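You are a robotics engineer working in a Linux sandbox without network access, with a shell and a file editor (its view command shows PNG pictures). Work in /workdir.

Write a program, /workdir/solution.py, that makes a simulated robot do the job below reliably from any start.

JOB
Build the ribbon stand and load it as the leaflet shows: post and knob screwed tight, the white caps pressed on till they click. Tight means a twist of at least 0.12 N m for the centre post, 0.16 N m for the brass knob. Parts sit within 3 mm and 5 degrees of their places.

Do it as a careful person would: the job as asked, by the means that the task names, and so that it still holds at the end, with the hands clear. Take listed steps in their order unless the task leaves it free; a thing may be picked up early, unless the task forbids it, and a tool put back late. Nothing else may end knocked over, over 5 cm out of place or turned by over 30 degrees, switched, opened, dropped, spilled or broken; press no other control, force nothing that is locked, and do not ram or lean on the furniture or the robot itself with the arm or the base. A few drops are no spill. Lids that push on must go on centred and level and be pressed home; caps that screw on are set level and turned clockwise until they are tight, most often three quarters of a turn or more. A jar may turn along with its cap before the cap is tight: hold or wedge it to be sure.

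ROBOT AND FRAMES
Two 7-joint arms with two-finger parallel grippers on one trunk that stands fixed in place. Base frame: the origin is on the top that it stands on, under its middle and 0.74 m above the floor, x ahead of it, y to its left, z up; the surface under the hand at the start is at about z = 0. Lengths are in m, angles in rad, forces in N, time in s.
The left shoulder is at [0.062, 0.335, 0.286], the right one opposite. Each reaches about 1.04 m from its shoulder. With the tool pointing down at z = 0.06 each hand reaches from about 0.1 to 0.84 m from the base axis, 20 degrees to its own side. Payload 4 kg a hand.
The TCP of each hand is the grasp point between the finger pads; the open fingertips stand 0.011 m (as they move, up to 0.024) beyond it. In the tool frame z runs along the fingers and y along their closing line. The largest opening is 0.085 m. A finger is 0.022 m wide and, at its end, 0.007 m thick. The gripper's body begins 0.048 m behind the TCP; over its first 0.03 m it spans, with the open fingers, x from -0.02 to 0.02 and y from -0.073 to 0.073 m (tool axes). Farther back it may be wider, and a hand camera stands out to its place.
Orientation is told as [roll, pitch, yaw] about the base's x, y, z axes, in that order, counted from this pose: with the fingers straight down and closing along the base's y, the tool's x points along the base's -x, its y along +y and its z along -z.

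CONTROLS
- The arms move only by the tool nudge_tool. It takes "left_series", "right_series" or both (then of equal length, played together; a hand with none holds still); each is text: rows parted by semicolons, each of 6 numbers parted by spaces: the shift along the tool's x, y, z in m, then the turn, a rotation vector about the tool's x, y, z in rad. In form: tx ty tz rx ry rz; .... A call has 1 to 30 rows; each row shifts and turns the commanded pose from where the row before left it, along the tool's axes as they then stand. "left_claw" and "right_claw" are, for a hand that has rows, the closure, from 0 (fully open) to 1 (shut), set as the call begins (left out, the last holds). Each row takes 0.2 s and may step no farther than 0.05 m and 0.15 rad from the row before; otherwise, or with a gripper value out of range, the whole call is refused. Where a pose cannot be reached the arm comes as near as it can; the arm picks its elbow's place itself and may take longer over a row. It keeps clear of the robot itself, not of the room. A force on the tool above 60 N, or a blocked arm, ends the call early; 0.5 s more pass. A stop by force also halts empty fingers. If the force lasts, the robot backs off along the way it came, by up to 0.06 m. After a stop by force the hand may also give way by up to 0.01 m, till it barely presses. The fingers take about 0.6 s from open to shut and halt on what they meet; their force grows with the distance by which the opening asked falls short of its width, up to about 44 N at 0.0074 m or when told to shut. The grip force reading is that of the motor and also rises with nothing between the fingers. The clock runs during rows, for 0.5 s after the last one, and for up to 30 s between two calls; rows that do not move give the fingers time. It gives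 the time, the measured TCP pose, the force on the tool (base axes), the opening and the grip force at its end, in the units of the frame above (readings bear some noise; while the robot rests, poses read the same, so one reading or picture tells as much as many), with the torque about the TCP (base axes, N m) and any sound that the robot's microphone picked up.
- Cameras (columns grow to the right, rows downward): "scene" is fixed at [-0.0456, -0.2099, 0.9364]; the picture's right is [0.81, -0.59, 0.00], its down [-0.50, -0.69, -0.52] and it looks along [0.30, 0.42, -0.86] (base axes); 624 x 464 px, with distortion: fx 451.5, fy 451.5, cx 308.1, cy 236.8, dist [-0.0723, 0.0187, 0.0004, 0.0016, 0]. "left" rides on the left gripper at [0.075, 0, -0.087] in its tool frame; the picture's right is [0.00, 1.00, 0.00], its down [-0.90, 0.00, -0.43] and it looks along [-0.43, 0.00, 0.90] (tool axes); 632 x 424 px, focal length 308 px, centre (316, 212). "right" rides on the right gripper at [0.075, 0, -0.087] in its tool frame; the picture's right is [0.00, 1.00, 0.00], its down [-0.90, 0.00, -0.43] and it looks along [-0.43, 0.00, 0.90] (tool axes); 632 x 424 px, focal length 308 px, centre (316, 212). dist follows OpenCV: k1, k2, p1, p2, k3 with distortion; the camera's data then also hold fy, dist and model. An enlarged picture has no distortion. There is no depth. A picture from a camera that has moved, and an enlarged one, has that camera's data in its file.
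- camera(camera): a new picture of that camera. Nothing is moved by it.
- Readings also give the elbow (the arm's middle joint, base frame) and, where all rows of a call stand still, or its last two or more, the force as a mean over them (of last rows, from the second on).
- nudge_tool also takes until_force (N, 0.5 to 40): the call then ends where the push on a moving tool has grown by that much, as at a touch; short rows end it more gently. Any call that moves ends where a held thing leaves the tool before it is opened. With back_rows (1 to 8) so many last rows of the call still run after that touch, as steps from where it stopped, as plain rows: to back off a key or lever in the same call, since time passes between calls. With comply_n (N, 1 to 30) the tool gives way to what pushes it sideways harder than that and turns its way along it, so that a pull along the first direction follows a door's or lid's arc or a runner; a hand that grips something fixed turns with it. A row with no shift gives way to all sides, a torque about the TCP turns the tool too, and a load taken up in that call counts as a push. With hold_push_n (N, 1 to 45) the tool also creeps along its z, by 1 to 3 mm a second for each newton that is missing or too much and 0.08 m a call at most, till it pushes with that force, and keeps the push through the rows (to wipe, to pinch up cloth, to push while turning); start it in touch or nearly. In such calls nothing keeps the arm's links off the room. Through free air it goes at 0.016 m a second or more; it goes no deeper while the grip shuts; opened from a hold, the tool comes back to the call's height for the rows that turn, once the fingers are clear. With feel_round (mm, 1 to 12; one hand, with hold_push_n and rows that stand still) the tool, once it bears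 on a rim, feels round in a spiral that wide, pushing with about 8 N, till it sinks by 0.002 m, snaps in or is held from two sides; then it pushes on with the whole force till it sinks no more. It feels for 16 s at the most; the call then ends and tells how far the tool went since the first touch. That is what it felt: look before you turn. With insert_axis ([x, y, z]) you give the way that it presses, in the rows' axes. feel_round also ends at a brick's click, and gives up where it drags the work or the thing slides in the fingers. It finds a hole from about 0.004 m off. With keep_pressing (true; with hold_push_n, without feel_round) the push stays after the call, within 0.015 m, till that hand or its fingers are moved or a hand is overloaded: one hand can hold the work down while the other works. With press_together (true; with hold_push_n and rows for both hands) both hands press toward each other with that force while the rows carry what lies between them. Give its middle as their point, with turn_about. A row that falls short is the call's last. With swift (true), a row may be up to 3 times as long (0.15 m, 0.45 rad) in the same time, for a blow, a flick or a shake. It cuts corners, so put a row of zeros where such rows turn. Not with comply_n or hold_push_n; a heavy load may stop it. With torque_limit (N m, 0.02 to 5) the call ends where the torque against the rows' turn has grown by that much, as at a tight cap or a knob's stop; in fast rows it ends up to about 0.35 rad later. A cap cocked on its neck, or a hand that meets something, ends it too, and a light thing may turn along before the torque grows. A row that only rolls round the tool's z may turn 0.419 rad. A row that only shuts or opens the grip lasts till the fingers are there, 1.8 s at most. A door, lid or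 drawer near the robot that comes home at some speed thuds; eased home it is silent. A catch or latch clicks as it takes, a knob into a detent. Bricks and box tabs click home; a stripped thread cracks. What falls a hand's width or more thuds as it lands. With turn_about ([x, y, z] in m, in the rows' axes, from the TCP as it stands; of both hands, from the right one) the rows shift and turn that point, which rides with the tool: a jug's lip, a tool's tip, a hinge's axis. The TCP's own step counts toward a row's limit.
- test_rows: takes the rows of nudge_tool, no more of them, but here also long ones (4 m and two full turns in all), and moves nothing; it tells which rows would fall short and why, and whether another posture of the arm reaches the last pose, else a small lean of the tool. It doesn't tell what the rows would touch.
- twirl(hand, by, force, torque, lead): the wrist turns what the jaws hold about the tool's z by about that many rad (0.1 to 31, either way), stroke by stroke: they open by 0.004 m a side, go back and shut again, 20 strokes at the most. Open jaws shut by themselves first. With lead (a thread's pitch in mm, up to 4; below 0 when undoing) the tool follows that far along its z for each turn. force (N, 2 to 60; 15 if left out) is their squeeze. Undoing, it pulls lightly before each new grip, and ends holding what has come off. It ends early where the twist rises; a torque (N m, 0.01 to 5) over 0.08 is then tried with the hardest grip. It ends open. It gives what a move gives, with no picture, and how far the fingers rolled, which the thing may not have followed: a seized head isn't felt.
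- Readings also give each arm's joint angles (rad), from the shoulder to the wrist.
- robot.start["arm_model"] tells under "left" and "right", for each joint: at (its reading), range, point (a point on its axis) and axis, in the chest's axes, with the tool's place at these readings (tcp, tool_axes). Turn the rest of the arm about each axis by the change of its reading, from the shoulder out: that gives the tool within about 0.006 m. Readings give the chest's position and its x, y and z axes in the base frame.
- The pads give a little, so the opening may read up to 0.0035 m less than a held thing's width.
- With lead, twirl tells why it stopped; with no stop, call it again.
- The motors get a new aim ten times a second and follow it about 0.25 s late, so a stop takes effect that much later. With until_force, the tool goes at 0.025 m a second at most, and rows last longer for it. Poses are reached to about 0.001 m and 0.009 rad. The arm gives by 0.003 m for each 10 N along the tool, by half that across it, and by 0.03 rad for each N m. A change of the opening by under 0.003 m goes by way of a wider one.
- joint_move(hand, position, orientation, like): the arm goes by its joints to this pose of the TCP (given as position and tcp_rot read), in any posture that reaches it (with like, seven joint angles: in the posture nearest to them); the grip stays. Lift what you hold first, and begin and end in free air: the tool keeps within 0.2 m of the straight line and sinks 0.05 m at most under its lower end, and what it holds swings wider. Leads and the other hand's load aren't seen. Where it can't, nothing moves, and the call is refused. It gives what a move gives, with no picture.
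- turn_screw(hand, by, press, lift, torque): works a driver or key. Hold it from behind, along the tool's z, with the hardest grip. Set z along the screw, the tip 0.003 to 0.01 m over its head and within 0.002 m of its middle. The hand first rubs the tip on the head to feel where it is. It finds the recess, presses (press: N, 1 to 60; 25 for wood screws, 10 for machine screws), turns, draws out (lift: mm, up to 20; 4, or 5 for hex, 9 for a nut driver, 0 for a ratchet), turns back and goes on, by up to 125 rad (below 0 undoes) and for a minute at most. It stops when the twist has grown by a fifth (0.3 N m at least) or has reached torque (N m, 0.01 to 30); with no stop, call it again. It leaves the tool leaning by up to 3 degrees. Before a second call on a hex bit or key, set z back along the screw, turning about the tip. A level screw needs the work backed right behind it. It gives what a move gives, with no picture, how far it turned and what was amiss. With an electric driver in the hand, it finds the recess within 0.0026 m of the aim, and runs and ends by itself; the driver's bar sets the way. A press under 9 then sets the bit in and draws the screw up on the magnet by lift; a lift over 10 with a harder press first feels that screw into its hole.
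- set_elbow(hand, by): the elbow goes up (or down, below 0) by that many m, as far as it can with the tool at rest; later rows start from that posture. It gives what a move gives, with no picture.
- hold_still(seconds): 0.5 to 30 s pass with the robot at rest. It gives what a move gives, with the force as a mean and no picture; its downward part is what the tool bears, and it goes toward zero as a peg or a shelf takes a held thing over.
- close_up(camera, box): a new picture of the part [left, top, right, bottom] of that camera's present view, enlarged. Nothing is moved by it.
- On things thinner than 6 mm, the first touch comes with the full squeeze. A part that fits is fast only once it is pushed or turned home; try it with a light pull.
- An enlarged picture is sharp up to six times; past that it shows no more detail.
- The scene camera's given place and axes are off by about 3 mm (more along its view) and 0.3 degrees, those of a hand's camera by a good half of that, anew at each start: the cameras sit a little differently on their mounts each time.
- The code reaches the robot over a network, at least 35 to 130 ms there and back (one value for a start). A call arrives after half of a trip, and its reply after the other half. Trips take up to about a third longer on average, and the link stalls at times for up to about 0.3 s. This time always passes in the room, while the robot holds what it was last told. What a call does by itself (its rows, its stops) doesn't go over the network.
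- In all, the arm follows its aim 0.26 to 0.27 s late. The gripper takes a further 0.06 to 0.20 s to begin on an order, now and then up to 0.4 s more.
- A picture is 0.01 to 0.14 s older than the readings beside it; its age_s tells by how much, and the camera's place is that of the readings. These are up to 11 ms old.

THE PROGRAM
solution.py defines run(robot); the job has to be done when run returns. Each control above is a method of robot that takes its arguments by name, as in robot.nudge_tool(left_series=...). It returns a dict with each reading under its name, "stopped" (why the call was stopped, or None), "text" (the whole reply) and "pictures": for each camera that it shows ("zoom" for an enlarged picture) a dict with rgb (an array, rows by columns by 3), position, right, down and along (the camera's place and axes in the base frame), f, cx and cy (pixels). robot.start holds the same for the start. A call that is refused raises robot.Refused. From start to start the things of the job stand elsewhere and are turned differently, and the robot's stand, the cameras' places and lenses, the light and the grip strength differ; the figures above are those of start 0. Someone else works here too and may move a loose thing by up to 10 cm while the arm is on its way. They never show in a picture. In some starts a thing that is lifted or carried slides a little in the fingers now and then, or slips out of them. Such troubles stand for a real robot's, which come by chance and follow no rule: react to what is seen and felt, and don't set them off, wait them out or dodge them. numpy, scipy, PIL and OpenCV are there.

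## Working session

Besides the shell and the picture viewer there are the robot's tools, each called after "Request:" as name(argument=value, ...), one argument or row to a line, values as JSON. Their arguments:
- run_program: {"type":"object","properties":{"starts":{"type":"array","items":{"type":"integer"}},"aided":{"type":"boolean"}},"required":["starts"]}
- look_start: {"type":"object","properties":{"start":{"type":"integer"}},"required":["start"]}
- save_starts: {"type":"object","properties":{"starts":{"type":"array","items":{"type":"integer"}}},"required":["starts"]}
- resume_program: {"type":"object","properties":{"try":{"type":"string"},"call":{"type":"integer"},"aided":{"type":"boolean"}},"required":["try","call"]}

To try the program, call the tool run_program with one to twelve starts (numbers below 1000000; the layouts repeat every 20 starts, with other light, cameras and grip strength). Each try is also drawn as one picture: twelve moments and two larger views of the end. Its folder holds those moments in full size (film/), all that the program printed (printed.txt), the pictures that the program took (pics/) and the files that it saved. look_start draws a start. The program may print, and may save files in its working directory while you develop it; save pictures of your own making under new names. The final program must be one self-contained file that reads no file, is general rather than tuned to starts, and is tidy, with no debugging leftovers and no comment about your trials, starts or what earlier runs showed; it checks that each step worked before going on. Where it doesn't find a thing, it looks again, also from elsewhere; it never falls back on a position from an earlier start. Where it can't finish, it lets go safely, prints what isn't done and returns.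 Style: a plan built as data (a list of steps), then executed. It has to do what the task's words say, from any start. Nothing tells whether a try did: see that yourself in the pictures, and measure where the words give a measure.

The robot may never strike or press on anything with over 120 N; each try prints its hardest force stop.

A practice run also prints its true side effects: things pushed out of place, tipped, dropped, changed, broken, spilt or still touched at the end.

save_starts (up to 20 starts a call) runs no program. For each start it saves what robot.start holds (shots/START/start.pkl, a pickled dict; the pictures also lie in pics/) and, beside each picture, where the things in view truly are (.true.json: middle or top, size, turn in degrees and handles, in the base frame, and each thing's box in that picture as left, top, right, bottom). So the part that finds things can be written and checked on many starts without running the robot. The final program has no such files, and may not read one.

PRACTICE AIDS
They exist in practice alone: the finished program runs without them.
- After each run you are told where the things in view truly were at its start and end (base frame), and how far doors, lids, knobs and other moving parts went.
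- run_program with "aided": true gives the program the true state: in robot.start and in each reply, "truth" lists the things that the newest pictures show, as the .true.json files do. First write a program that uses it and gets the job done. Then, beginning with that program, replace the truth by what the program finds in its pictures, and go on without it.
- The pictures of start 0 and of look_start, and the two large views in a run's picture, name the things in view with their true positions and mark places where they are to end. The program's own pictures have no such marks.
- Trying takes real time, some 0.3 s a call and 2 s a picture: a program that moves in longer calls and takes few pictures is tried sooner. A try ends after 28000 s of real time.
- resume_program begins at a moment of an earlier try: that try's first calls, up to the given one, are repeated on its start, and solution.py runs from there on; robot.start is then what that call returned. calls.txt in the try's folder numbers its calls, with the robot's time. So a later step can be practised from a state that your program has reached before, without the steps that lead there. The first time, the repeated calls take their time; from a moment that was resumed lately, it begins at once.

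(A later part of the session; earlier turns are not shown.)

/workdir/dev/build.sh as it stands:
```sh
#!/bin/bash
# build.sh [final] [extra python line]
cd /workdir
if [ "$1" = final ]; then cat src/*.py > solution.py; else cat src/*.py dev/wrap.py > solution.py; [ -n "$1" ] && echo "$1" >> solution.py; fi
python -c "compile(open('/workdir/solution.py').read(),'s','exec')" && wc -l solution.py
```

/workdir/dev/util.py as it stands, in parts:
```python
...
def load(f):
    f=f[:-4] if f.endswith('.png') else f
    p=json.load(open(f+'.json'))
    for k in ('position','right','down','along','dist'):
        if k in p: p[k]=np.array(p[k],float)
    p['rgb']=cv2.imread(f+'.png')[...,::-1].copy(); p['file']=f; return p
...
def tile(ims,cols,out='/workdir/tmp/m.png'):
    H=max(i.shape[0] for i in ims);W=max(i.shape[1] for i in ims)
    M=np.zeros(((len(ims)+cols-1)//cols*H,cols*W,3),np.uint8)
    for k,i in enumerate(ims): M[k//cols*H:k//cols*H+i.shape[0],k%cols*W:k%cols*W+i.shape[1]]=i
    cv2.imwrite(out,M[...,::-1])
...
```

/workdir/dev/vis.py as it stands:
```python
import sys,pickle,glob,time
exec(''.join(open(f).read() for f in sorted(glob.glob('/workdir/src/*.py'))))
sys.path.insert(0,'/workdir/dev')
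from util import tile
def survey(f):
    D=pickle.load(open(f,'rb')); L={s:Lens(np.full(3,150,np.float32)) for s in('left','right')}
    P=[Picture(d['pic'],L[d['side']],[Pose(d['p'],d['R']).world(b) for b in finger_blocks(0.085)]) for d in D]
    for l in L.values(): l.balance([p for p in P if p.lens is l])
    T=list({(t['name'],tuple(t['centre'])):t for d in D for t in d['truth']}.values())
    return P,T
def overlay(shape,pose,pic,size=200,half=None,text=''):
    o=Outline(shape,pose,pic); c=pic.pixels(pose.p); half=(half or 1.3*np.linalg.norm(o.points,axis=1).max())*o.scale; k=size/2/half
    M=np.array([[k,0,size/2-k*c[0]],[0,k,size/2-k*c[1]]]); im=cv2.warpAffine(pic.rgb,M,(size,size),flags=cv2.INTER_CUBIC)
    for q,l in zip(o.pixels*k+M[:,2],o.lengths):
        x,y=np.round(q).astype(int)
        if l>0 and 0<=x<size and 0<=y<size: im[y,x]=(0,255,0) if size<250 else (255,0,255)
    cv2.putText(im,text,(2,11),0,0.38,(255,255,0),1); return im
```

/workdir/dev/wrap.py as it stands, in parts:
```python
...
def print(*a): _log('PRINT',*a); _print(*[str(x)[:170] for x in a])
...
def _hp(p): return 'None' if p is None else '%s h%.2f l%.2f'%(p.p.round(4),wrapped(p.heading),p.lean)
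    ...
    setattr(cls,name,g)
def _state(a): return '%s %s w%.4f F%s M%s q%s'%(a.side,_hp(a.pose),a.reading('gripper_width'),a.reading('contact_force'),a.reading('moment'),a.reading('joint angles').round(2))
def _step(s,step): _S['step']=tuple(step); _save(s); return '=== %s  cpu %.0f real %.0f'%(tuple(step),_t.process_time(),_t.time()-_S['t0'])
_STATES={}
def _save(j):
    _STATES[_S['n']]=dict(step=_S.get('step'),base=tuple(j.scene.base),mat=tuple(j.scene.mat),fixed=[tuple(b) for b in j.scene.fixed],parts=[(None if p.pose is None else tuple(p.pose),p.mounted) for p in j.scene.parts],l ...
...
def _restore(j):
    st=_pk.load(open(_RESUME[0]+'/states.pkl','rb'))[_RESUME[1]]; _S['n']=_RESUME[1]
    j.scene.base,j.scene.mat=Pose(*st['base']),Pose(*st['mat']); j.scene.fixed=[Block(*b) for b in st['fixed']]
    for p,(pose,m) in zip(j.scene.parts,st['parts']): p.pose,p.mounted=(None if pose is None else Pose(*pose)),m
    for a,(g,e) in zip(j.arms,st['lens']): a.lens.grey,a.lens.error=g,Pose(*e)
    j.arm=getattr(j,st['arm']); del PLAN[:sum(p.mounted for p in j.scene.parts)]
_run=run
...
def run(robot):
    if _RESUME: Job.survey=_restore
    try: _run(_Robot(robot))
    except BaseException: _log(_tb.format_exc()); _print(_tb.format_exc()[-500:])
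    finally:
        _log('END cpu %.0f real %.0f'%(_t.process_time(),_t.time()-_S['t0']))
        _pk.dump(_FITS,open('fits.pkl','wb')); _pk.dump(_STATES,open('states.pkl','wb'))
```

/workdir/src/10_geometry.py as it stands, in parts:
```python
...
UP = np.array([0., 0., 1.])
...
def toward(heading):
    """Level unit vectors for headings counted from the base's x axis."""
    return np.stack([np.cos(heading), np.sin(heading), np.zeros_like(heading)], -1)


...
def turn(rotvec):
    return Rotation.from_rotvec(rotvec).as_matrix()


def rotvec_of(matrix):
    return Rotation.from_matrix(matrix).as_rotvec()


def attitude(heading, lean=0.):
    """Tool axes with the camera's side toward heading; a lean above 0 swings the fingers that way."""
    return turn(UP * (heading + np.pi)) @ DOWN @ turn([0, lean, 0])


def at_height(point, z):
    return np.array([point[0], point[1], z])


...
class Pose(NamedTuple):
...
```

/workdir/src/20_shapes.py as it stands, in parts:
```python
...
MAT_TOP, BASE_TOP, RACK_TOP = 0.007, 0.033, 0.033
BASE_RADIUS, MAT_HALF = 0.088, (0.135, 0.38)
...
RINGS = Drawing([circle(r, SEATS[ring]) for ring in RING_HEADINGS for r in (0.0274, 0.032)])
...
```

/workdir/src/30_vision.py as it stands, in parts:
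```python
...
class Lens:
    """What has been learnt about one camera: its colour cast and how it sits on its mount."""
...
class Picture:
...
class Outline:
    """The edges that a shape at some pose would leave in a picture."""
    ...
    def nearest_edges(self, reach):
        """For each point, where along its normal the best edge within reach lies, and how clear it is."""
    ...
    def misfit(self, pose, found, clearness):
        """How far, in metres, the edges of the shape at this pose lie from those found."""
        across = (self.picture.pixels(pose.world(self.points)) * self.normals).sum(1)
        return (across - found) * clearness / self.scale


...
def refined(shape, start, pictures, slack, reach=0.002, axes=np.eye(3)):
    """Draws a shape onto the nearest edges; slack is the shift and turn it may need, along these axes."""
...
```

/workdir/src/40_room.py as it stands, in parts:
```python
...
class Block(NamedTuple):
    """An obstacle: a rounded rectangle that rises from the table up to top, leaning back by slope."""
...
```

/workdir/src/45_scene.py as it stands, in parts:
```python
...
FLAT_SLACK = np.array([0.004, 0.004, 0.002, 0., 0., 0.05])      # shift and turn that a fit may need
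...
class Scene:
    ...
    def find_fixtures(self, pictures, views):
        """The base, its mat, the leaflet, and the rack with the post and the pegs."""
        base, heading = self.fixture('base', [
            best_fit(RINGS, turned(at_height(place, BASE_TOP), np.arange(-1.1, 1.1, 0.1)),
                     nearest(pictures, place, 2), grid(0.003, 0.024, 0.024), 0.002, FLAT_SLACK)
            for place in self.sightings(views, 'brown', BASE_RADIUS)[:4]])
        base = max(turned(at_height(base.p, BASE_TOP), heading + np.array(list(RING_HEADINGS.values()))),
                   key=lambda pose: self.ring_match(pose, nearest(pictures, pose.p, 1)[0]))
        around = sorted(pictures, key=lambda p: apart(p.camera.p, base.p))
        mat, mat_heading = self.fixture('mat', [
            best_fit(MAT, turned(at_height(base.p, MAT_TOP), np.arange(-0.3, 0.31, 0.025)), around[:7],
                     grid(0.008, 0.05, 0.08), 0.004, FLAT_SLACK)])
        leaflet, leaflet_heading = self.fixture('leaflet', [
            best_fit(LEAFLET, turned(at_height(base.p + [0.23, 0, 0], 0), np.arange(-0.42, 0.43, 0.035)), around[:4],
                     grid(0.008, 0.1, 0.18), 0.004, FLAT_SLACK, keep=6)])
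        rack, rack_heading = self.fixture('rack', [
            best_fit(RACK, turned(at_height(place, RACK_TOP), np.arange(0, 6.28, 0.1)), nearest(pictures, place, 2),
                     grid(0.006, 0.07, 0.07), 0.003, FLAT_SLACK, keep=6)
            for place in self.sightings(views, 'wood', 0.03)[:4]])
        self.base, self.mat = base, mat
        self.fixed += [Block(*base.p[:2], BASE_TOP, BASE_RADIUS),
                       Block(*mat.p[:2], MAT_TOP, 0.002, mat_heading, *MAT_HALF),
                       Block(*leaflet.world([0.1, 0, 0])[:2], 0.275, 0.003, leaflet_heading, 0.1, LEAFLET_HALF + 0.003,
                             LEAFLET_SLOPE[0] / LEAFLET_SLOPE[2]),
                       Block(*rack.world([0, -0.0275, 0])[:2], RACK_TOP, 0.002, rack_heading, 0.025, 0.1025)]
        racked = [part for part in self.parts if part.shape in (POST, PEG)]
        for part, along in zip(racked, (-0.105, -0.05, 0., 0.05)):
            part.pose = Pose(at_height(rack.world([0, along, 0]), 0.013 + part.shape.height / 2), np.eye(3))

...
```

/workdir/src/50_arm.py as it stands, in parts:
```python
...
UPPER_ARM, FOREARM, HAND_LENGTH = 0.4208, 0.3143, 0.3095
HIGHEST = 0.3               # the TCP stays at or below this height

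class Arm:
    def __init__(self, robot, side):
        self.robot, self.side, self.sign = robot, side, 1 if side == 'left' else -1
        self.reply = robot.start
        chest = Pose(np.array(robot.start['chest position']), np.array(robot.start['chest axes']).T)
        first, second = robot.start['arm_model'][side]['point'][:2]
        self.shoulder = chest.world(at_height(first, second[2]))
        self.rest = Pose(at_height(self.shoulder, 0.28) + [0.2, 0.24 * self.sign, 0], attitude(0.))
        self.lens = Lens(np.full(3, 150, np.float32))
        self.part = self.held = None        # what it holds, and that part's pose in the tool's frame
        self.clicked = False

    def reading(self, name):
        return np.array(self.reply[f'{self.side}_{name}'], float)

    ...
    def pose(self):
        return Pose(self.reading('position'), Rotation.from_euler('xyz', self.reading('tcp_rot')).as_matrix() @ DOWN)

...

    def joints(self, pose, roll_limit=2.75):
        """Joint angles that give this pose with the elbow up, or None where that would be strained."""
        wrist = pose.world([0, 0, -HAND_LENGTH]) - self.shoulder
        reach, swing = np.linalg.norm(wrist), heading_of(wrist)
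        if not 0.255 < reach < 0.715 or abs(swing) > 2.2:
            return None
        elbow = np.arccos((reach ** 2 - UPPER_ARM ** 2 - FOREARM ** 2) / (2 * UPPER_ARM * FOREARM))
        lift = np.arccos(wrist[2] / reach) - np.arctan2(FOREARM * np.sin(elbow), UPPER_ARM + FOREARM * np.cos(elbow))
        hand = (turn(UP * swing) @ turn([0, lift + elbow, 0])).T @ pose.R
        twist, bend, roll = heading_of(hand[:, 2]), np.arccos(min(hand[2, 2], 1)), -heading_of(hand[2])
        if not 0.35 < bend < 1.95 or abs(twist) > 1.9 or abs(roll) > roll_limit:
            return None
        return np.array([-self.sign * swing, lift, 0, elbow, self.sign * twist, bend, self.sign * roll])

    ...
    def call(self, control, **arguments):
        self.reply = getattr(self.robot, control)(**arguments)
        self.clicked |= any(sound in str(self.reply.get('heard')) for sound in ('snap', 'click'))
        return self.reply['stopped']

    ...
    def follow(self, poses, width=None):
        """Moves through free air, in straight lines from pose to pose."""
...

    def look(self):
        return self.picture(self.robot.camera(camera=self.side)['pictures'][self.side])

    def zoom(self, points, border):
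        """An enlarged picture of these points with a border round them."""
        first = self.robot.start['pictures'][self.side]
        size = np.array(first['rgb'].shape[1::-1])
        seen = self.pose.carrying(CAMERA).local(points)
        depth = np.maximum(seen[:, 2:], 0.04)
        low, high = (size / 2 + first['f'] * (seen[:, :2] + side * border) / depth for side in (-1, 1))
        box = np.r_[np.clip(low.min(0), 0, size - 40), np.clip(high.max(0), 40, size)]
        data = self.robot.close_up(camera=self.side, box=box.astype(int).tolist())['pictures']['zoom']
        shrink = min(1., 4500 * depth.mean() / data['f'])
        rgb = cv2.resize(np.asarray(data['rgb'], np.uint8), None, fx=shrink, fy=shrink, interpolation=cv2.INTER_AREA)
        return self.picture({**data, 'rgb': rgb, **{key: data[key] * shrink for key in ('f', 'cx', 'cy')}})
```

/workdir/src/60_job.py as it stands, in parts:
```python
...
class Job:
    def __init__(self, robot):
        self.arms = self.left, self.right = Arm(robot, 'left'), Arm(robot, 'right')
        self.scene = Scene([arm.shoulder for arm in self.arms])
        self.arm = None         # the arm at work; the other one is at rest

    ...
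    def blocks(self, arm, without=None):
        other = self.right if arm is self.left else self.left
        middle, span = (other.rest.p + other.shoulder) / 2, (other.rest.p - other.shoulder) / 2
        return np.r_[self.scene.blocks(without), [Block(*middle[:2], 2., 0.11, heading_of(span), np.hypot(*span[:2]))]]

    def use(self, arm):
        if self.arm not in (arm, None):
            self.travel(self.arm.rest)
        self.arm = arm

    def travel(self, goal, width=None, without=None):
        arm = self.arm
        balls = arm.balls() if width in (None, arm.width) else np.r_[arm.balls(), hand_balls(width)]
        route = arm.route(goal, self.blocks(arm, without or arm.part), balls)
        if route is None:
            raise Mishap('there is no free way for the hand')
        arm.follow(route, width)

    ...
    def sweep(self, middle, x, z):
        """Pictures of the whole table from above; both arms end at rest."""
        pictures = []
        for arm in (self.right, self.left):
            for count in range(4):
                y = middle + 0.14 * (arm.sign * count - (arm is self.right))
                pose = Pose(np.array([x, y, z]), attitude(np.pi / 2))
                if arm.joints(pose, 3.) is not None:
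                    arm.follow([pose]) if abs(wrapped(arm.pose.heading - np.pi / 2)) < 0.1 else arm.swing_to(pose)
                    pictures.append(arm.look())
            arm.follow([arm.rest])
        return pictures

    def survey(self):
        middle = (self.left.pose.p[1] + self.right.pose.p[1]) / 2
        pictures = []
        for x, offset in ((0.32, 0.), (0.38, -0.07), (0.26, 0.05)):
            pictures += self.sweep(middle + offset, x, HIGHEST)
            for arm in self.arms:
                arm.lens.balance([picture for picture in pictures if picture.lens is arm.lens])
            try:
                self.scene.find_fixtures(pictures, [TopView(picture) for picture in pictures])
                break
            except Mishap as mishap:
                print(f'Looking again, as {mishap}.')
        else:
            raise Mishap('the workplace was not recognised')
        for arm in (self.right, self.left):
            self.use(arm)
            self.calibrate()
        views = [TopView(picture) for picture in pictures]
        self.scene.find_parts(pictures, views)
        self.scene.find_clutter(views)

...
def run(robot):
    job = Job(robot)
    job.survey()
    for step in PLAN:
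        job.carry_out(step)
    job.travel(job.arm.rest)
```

View /workdir/tmp/m.png

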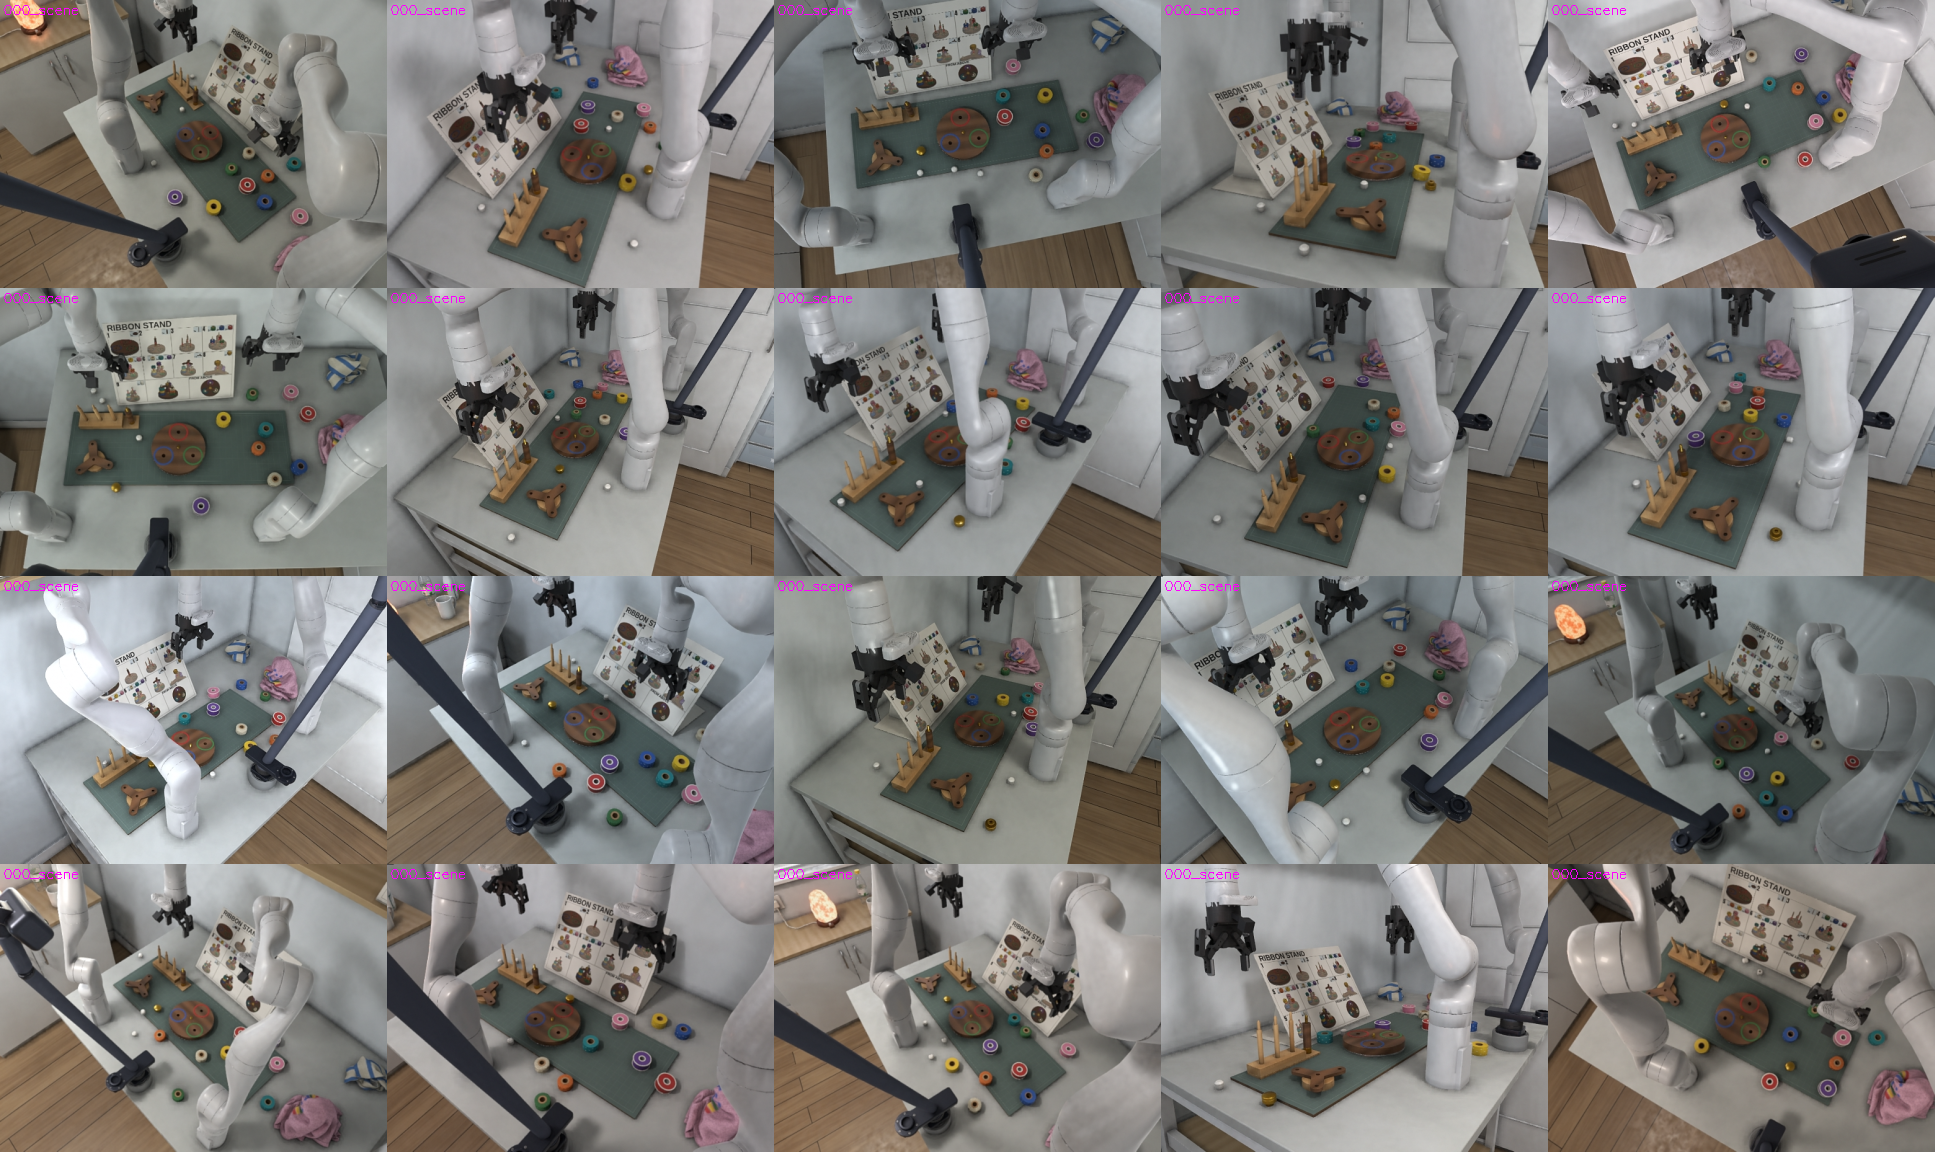

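```bash
cd /workdir && python - <<'E'
import re
def sub(f,a,b):
    s=open(f).read(); assert s.count(a)==1,(f,a,s.count(a)); open(f,'w').write(s.replace(a,b))
sub('src/50_arm.py',"        self.rest = Pose(at_height(self.shoulder, 0.28) + [0.2, 0.24 * self.sign, 0], attitude(0.))\n","")
sub('src/50_arm.py',"    def joints(self, pose","""    def rest(self, middle):
        \"\"\"Where it waits, out of the way of work around this y.\"\"\"
        aside = np.clip(middle - 0.6 - self.shoulder[1], 0.24 * self.sign, 0.24)
        return Pose(at_height(self.shoulder, 0.28) + 0.32 * toward(np.arcsin(aside / 0.32)), attitude(0.))

    def joints(self, pose""")
sub('src/60_job.py',"""        middle, span = (other.rest.p + other.shoulder) / 2, (other.rest.p - other.shoulder) / 2
""","""        span = (other.rest(self.middle).p - other.shoulder) / 2
        middle = other.shoulder + span
""")
sub('src/60_job.py',"self.travel(self.arm.rest)","self.travel(self.arm.rest(self.middle))")
sub('src/60_job.py',"arm.follow([arm.rest])","arm.follow([arm.rest(self.middle)])")
sub('src/60_job.py',"job.travel(job.arm.rest)","job.travel(job.arm.rest(job.middle))")
sub('src/60_job.py',"        middle = (self.left.pose.p[1] + self.right.pose.p[1]) / 2\n","")
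sub('src/60_job.py',"        self.arm = None         # the arm","        self.middle = (self.left.pose.p[1] + self.right.pose.p[1]) / 2      # the y of the workplace\n        self.arm = None         # the arm")
sub('src/60_job.py',"((0.32, 0.), (0.38, -0.07), (0.26, 0.05))","((0.32, 0.), (0.38, -0.04), (0.26, 0.05))")
sub('src/60_job.py',"self.sweep(middle + offset","self.sweep(self.middle + offset")
sub('src/60_job.py',"""recognised')
""","""recognised')
        self.middle = self.scene.base.p[1]
""")
sub('src/45_scene.py',"""        self.fixed += [Block(*base.p[:2], BASE_TOP, BASE_RADIUS),
""","""        self.fixed += [Block(*base.p[:2], BASE_TOP, BASE_RADIUS),
                       Block(0, mat.p[1] - 0.85, 2., 0., 0., 2., 0.1),      # the wall at the table's end
""")
open('dev/ed.py','w').write('''def sub(f,a,b,n=1):
    import glob
    f=glob.glob('/workdir/src/%s*'%f)[0] if f[0].isdigit() else f
    s=open(f).read(); assert s.count(a)==n,(f,a,s.count(a)); open(f,'w').write(s.replace(a,b))
def func(f,name,new):
    """replace def/class-method 'name' (up to the next def/comment/class at same or lower indent)"""
    import glob,re
    f=glob.glob('/workdir/src/%s*'%f)[0]; L=open(f).read().split('\\n')
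    idx=[i for i,l in enumerate(L) if re.match(r'\\s*(def|class) %s\\b'%name,l)]; assert len(idx)==1,(name,idx)
    i=idx[0]; ind=len(L[i])-len(L[i].lstrip()); j=i+1
    while j<len(L) and (not L[j].strip() or len(L[j])-len(L[j].lstrip())>ind): j+=1
    k=j
    while not L[k-1].strip(): k-=1
    L[i:(k if new else j)]=new.strip('\\n').split('\\n') if new else []
    open(f,'w').write('\\n'.join(L))
''')
E
dev/build.sh "del PLAN[7:]"
```

```text
1455 solution.py
```

Request:
run_program(
  starts=[0],
  aided=true,
)

```text
start 0: the program ran to its end; ended at 82 s after 40 calls; force stops 0; side effects: none; picture: runs/017_start0/film.png
truly, at the start (base frame, m): stand peg middle [0.42, 0.57, 0.076], turned -90.0 degrees; stand peg middle [0.42, 0.52, 0.076], turned -90.0 degrees; stand peg middle [0.42, 0.47, 0.076], turned -90.0 degrees; ribbon spool middle [0.342, 0.0, 0.02], turned 41.0 degrees; ribbon spool middle [0.413, -0.188, 0.013], turned 110.0 degrees; ribbon spool middle [0.113, 0.113, 0.013], turned -123.0 degrees; tape roll middle [0.351, -0.081, 0.02], turned -26.0 degrees; tape roll middle [0.198, 0.007, 0.02], turned 32.0 degrees; tape roll middle [0.546, -0.036, 0.013], turned 14.0 degrees; twine bobbin middle [0.34, 0.083, 0.02], turned 11.0 degrees; twine bobbin middle [0.428, -0.015, 0.02], turned 34.0 degrees; twine bobbin middle [0.436, 0.096, 0.02], turned -146.0 degrees; top plate middle [0.289, 0.532, 0.027], turned -80.0 degrees; centre post middle [0.42, 0.415, 0.066], turned -90.0 degrees; peg cap middle [0.504, 0.555, 0.01], turned 176.0 degrees; peg cap middle [0.353, 0.419, 0.017], turned -42.0 degrees
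truly, at the end (base frame, m): stand peg middle [0.42, 0.52, 0.076], turned -90.0 degrees; stand peg middle [0.42, 0.47, 0.076], turned -90.0 degrees; ribbon spool middle [0.342, 0.0, 0.02], turned 41.0 degrees; ribbon spool middle [0.413, -0.188, 0.013], turned 110.0 degrees; ribbon spool middle [0.113, 0.113, 0.013], turned -123.0 degrees; tape roll middle [0.351, -0.081, 0.02], turned -26.0 degrees; tape roll middle [0.198, 0.007, 0.02], turned 32.0 degrees; tape roll middle [0.546, -0.036, 0.013], turned 14.0 degrees; twine bobbin middle [0.34, 0.083, 0.02], turned 11.0 degrees; twine bobbin middle [0.428, -0.015, 0.02], turned 34.0 degrees; twine bobbin middle [0.436, 0.096, 0.02], turned -146.0 degrees; top plate middle [0.289, 0.532, 0.027], turned -80.0 degrees; centre post middle [0.42, 0.415, 0.066], turned -90.0 degrees; peg cap middle [0.504, 0.555, 0.01], turned 176.0 degrees; peg cap middle [0.353, 0.419, 0.017], turned -42.0 degrees; peg cap middle [0.125, 0.274, 0.01], turned 55.0 degrees
tep, part)
  File "solution.py", line 1406, in g
    r=f(self,*a,**k)
  File "solution.py", line 1182, in choose_grasp
    for grasp in grasps(arm, part, self.blocks(arm, part), tilt) if change < best.cost else []:
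                 ~~~~~~^^^^^^^^^^^^^^^^^^^^^^^^^^^^^^^^^^^^^^^^^
  File "solution.py", line 947, in grasps
    for lean in (tilt, *LEANS[abs(tilt) < 0.05:]):
                        ~~~~~^^^^^^^^^^^^^^^^^^^
TypeError: slice indices must be integers or None or have an __index__ method
```

```bash
cd /workdir && d=$(ls -d runs/* | tail -1); wc -l $d/log.txt; cut -c1-200 $d/log.txt | head -120
```

```text
57 runs/017_start0/log.txt
  19   37.9     travel right [0.2495 0.2276 0.1259] h-1.05 l-0.00 w0.0854 F[ 0.6  0.5 -0.5] M[0.   0.   0.02] q[ 1.34  0.82  0.19  1.22 -0.16  1.12 -2.18] err [-0.2  3.5  2.9]
  21   42.0     travel right [0.3658 0.1966 0.2319] h0.88 l-0.00 w0.0854 F[0.5 0.3 0. ] M[-0.04 -0.01  0.02] q[ 0.94  0.8  -0.25  0.91  0.18  1.45 -0.25] err [ 3.  -1.8 -1.1]
  23   45.4     travel right [0.2677 0.1963 0.1236] h2.28 l-0.00 w0.0854 F[-0.5  0.5 -0.3] M[ 0.02 -0.01  0.  ] q[ 0.92  0.84 -0.55  1.31  0.45  1.12  0.77] err [-0.9 -1.2  0.6]
  26   53.3     travel right [0.3859 0.1965 0.1931] h-1.56 l-0.40 w0.0854 F[ 0.  -0.2  0.6] M[ 0.   -0.04 -0.01] q[ 1.    0.62  0.18  1.45 -0.51  0.83 -2.12] err [-0.2  1.8 -0.4]
  27   53.3   fit 1 calibrate<g RINGS [0.3146 0.2493 0.0353] ax[0. 0. 1.] share 0.85 sup 0.642 d [-0.6 -1.4  2.3]
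  27   53.3   fit 2 calibrate<g RINGS [0.3159 0.2507 0.0371] ax[0. 0. 1.] share 0.85 sup 0.686 d [0.7 0.  4.1]
  27   53.3   fit 3 calibrate<g RINGS [0.3132 0.2498 0.035 ] ax[0. 0. 1.] share 0.84 sup 0.627 d [-2.  -0.9  2. ]
  27   53.3   fit 4 calibrate<g RINGS [0.3168 0.2486 0.0364] ax[0. 0. 1.] share 0.82 sup 0.611 d [ 1.6 -2.1  3.4]
  27   53.3 calib right [-0.0082  0.7282  1.0972] [ 3.9191  2.8416 -2.9482] base [0.3146 0.2502 0.033 ] yaw 0.0026
  28   59.2     travel right [ 0.3803 -0.3494  0.2817] h-0.00 l0.00 w0.0854 F[ 0.6 -0.3  0.5] M[ 0.01 -0.01 -0.02] q[ 0.14  0.06  0.22  1.88 -0.01  1.2   0.08] err [ 0.9 -0.1  1.7]
  29   63.3     travel left [0.3849 0.2633 0.1224] h1.90 l0.00 w0.0852 F[ 1.  -0.1  0.9] M[-0.01  0.03 -0.01] q[ 0.4   0.34  0.26  2.15 -0.14  0.66 -1.94] err [ 0.7  0.3 -0.6]
  31   66.7     travel left [0.2943 0.1603 0.2345] h0.50 l-0.00 w0.0852 F[-0.5  1.   0. ] M[-0.02 -0.02  0.03] q[ 0.55  0.05 -0.07  2.07  0.    1.03 -1.12] err [-0.8  0.2  1.5]
  33   72.4     travel left [0.2798 0.3114 0.1232] h-2.47 l0.01 w0.0852 F[ 0.2 -0.1  0.7] M[ 0.   -0.01  0.  ] q[ 0.03  0.15 -0.06  2.45  0.02  0.55  2.37] err [0.6 0.  0.2]
  35   75.1     travel left [0.3243 0.1611 0.1934] h-2.30 l-0.41 w0.0852 F[-0.2  0.  -0.3] M[0.   0.   0.02] q[ 0.94  0.22 -0.01  2.12  0.5   0.95  1.02] err [-4.2  0.1 -0.1]
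  36   75.1   fit 5 calibrate<g RINGS [0.3167 0.2516 0.0336] ax[0. 0. 1.] share 0.84 sup 0.622 d [2.1 1.4 0.6]
  36   75.1   fit 6 calibrate<g RINGS [0.3153 0.2483 0.0361] ax[0. 0. 1.] share 0.87 sup 0.634 d [ 0.6 -1.9  3.1]
  36   75.1   fit 7 calibrate<g RINGS [0.3128 0.2518 0.0335] ax[0. 0. 1.] share 0.83 sup 0.597 d [-1.8  1.7  0.5]
  36   75.1   fit 8 calibrate<g RINGS [0.3144 0.2493 0.0353] ax[0. 0. 1.] share 0.85 sup 0.633 d [-0.2 -0.8  2.3]
  36   75.1 calib left [-4.5475  2.4536 -0.0674] [10.7716 12.0773  1.3257] base [0.3148 0.2502 0.033 ] yaw 0.0005
  36   75.1    brown post [0.4198 0.4145 0.0655] ax[0. 0. 1.]
   wood peg [0.42   0.4695 0.076 ] ax[0. 0. 1.]
   wood peg [0.4202 0.5195 0.076 ] ax[0. 0. 1.]
   wood peg [0.4205 0.5695 0.076 ] ax[0. 0. 1.]
   green bobbin [0.3399 0.0852 0.0172] ax[ 0.043 -0.072  0.996]
   blue tape [ 0.3504 -0.0785  0.023 ] ax[ 0.006 -0.079  0.997]
   red spool [0.3416 0.0007 0.0198] ax[0.086 0.051 0.995]
   blocks 47
  36   75.1 === ('screw_on', 'brown', 'post', 'middle', 0.012, 0.0, 0.18)  cpu 9 real 85
  37   80.0     travel left [0.4809 0.3749 0.1879] h-2.30 l0.00 w0.0852 F[-0.4  0.4 -0.8] M[ 0.   -0.06  0.03] q[ 0.02  0.4   0.18  1.77 -0.09  0.98  2.49] err [ 2.5 -0.2 -0.1]
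  39   82.3     travel left [0.3736 0.4673 0.2034] h-2.31 l-0.40 w0.0852 F[-0.3  0.5  1. ] M[-0.02 -0.02 -0.01] q[0.1  0.02 0.31 2.31 0.46 0.53 2.15] err [1.  0.5 1.7]
  40   82.3   fit 9 inspect<measure POST [0.4211 0.4157 0.0632] ax[ 0.015 -0.002  1.   ] share 0.46 sup 0.121 d [ 1.3  1.2 -2.3]
  40   82.3   fit 10 inspect<measure POST [0.4211 0.4157 0.0633] ax[ 0.015 -0.002  1.   ] share 0.46 sup 0.121 d [-0.  -0.   0.1]
  40   82.3 Traceback (most recent call last):
  File "solution.py", line 1450, in run
    try: _run(_Robot(robot))
         ~~~~^^^^^^^^^^^^^^^
  File "solution.py", line 1368, in run
    job.carry_out(step)
    ~~~~~~~~~~~~~^^^^^^
  File "solution.py", line 1406, in g
    r=f(self,*a,**k)
  File "solution.py", line 1354, in carry_out
    self.fetch(step, part, self.arm.pose.p)
    ~~~~~~~~~~^^^^^^^^^^^^^^^^^^^^^^^^^^^^^
  File "solution.py", line 1255, in fetch
    grasp = self.choose_grasp(step, part)
  File "solution.py", line 1406, in g
    r=f(self,*a,**k)
  File "solution.py", line 1182, in choose_grasp
    for grasp in grasps(arm, part, self.blocks(arm, part), tilt) if change < best.cost else []:
                 ~~~~~~^^^^^^^^^^^^^^^^^^^^^^^^^^^^^^^^^^^^^^^^^
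  File "solution.py", line 947, in grasps
    for lean in (tilt, *LEANS[abs(tilt) < 0.05:]):
                        ~~~~~^^^^^^^^^^^^^^^^^^^
TypeError: slice indices must be integers or None or have an __index__ method

  40   82.3 END cpu 9 real 92
```

```bash
cd /workdir && cat >> dev/vis.py <<'E'
np.set_printoptions(precision=4,suppress=True,linewidth=180)
def unpic(d):
    p=Picture.__new__(Picture); p.rgb=cv2.imdecode(d['rgb'],-1); p.clear=cv2.imdecode(d['clear'],-1); p.f=d['f']; p.centre=d['centre']; p.given=Pose(*d['given']); p.lens=Lens(d['grey'],Pose(*d['error'])); return p
def rundir(n,s=''): return sorted(glob.glob('/workdir/runs/%03d_start%s'%(n,s if s!='' else '*')))[0]
def fits(n,s=''):
    F=pickle.load(open(rundir(n,s)+'/fits.pkl','rb'))
    for f in F: f['pose']=Pose(*f['pose']); f['guess']=Pose(*f['guess']); f['tool']=Pose(*f['tool']); f['S']=globals()[f['shape']]
    return {f['k']:f for f in F}
def pics(f): return [unpic(d) for d in f['pics']]
def show(F,ks,size=300,cols=4,half=None):
    tile([overlay(F[k]['S'],F[k]['pose'],p,size,half,'%d %s %.2f'%(k,F[k]['who'][:18],F[k]['share'])) for k in ks for p in pics(F[k])],cols)
E
cat > tmp/a.py <<'E'
exec(open('/workdir/dev/vis.py').read())
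F=fits(17)
for ks in ((1,2,3,4),(5,6,7,8)):
    P=[pics(F[k])[0] for k in ks]; L=P[0].lens
    for p in P: p.lens=L
    rough=F[ks[0]]['guess']
    for freez in (0,1):
      for pri in (0.3,1,3):
        L.error=Pose(np.zeros(3),np.eye(3))
        def base_for(x):
            L.error = Pose(0.002 * x[:3], turn(0.004 * x[3:6]))
            return Pose(rough.p + [*0.005 * x[6:8], freez*0.005*x[9]], turn(UP * 0.02 * x[8]) @ rough.R)
        x=np.zeros(10); start=[F[k]['pose'] for k in ks]
        for reach in (0.001, 0.001, 0.0007):
            O = [Outline(RINGS, pose, picture) for pose, picture in zip(start, P)]
            E = [o.nearest_edges(reach) for o in O]
            r = least_squares(lambda x: np.concatenate([pri * x] + [o.misfit(base_for(x), *e) / 0.0003 for o, e in zip(O,E)]), x, loss='soft_l1'); x=r.x
            start = [base_for(x)] * 4
        b=base_for(x); print(freez,pri,L.error.p*1000,rotvec_of(L.error.R)*1000,b.p,round(r.cost))
        if pri==0.3: print('   ',[((refined(RINGS,b,[p],FLAT_SLACK,0.001).pose.p-b.p)*1000).round(2) for p in P])
show(F,[5,6,10],400,4)
E
python tmp/a.py
```

```text
0 0.3 [-0.0083  0.7282  1.0973] [ 3.9189  2.8419 -2.9484] [0.3146 0.2502 0.033 ] 830
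    [array([-0.72, -0.47,  1.2 ]), array([ 1.5 , -0.07,  2.79]), array([-0.93, -0.16,  1.09]), array([ 1.49, -1.23,  2.34])]
0 1 [0.0103 0.7189 1.095 ] [ 3.8799  2.7698 -2.9329] [0.3146 0.2502 0.033 ] 830
0 3 [0.047  0.6862 1.0863] [ 3.7425  2.6064 -2.853 ] [0.3146 0.2502 0.033 ] 836
1 0.3 [ 0.2369  1.3532 -5.1331] [-8.8539 -0.0236  8.1689] [0.3147 0.2493 0.0403] 734
    [array([-0.54, -0.13,  0.44]), array([1.15, 0.08, 2.31]), array([-0.49, -0.11,  0.65]), array([ 1.68, -1.85,  2.64])]
1 1 [ 0.2341  1.3405 -4.9148] [-8.3688  0.0499  7.7862] [0.3147 0.2493 0.0401] 745
1 3 [ 0.2313  1.3307 -4.2307] [-6.736   0.2712  6.445 ] [0.3147 0.2494 0.0393] 766
0 0.3 [-4.5475  2.4536 -0.0674] [10.7715 12.0771  1.3257] [0.3148 0.2502 0.033 ] 599
    [array([-0.02,  0.13, -0.  ]), array([ 0.39, -0.49,  2.38]), array([-0.14,  0.22, -0.01]), array([-0.11, -2.38,  2.79])]
0 1 [-4.5338  2.435  -0.0753] [10.6921 12.029   1.2913] [0.3148 0.2502 0.033 ] 605
0 3 [-4.4872  2.3692 -0.0894] [10.4315 11.8769  1.1185] [0.3148 0.2502 0.033 ] 626
1 0.3 [-6.3436 -1.1442  4.8895] [ 10.8073  22.9176 -11.6819] [0.3147 0.2503 0.0268] 573
    [array([ 0.08,  0.01, -0.09]), array([ 0.3 , -0.31,  2.03]), array([-0.15,  0.09, -0.22]), array([-0.14, -2.16,  2.75])]
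1 1 [-6.0337 -0.5864  4.1213] [10.8009 21.1175 -9.6147] [0.3147 0.2503 0.0278] 585
1 3 [-5.3759  0.5728  2.4962] [10.7076 17.2897 -5.3627] [0.3147 0.2503 0.0298] 620
```

View /workdir/tmp/m.png

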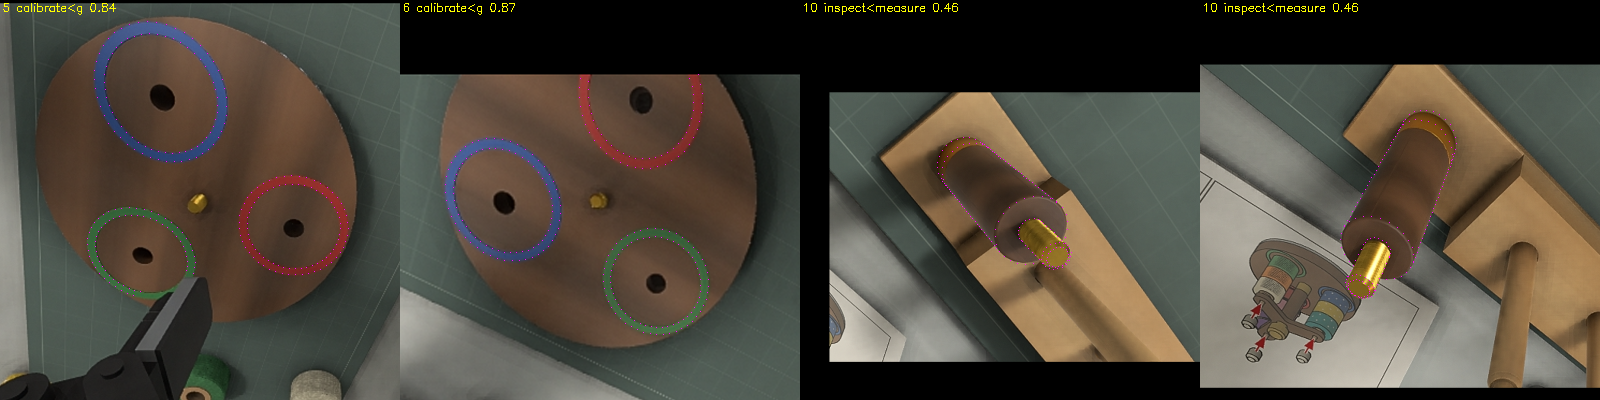

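```bash
cd /workdir && python - <<'E'
import sys; sys.path.insert(0,'dev')
from ed import *
sub('55',"LEANS[abs(tilt) < 0.05:]","LEANS[int(abs(tilt) < 0.05):]")
sub('50',"""    def look(self):
""","""    def look(self):
        self.call('hold_still', seconds=STEADY)
""")
sub('50',"""        first = self.robot.start['pictures'][self.side]
""","""        self.call('hold_still', seconds=STEADY)
        first = self.robot.start['pictures'][self.side]
""")
sub('50',"HIGHEST = 0.3 ","STEADY = 0.6                # seconds for the hand to come to rest before a picture\nHIGHEST = 0.3 ")
sub('dev/wrap.py',"def _step(s,step): _S['step']=tuple(step); _save(s);","_LAST=99\nclass _Done(BaseException): pass\ndef _step(s,step):\n  _S['step']=tuple(step); _save(s)\n  if sum(p.mounted for p in s.scene.parts)>=_LAST: raise _Done()\n ")
sub('dev/wrap.py',"    except BaseException:","    except _Done: pass\n    except BaseException:")
sub('dev/wrap.py',"_tb.format_exc()[-500:]","_tb.format_exc()[-200:]")
sub('dev/wrap.py',"j.arm=getattr(j,st['arm']);","j.arm=getattr(j,st['arm']); j.middle=j.scene.base.p[1];")
sub('dev/wrap.py',"""def _state(a): return '%s %s w%.4f F%s M%s q%s'%(a.side,_hp(a.pose),a.reading('gripper_width'),a.reading('contact_force'),a.reading('moment'),a.reading('joint angles').round(2))""","""def _state(a): return '%s %s q3 %.1f q7 %.1f'%(a.side[0],_hp(a.pose),*a.reading('joint angles')[[2,6]])""")
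E
dev/build.sh "_LAST=7"
```

```text
1464 solution.py
```

Request:
run_program(
  starts=[0],
  aided=true,
)

```text
start 0: the program ran to its end; ended at 652 s after 394 calls; force stops 0; side effects: none; picture: runs/018_start0/film.png
truly, at the start (base frame, m): stand peg middle [0.42, 0.57, 0.076], turned -90.0 degrees; stand peg middle [0.42, 0.52, 0.076], turned -90.0 degrees; stand peg middle [0.42, 0.47, 0.076], turned -90.0 degrees; ribbon spool middle [0.342, 0.0, 0.02], turned 41.0 degrees; ribbon spool middle [0.413, -0.188, 0.013], turned 110.0 degrees; ribbon spool middle [0.113, 0.113, 0.013], turned -123.0 degrees; tape roll middle [0.351, -0.081, 0.02], turned -26.0 degrees; tape roll middle [0.198, 0.007, 0.02], turned 32.0 degrees; tape roll middle [0.546, -0.036, 0.013], turned 14.0 degrees; twine bobbin middle [0.34, 0.083, 0.02], turned 11.0 degrees; twine bobbin middle [0.428, -0.015, 0.02], turned 34.0 degrees; twine bobbin middle [0.436, 0.096, 0.02], turned -146.0 degrees; top plate middle [0.289, 0.532, 0.027], turned -80.0 degrees; centre post middle [0.42, 0.415, 0.066], turned -90.0 degrees; peg cap middle [0.504, 0.555, 0.01], turned 176.0 degrees; peg cap middle [0.353, 0.419, 0.017], turned -42.0 degrees
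truly, at the end (base frame, m): stand peg middle [0.371, 0.25, 0.076], turned -146.0 degrees; stand peg middle [0.287, 0.299, 0.076], turned -60.0 degrees; stand peg middle [0.287, 0.202, 0.076], turned -137.0 degrees; ribbon spool middle [0.371, 0.252, 0.046], turned -168.0 degrees; ribbon spool middle [0.413, -0.188, 0.013], turned 110.0 degrees; ribbon spool middle [0.113, 0.113, 0.013], turned -123.0 degrees; tape roll middle [0.288, 0.296, 0.046], turned -38.0 degrees; tape roll middle [0.198, 0.007, 0.02], turned 32.0 degrees; tape roll middle [0.546, -0.036, 0.013], turned 14.0 degrees; twine bobbin middle [0.288, 0.202, 0.046], turned -108.0 degrees; twine bobbin middle [0.428, -0.015, 0.02], turned 34.0 degrees; twine bobbin middle [0.436, 0.096, 0.02], turned -146.0 degrees; top plate middle [0.289, 0.532, 0.027], turned -80.0 degrees; centre post middle [0.315, 0.25, 0.086], turned -85.0 degrees; peg cap middle [0.504, 0.555, 0.01], turned 176.0 degrees; peg cap middle [0.353, 0.419, 0.017], turned -42.0 degrees
```

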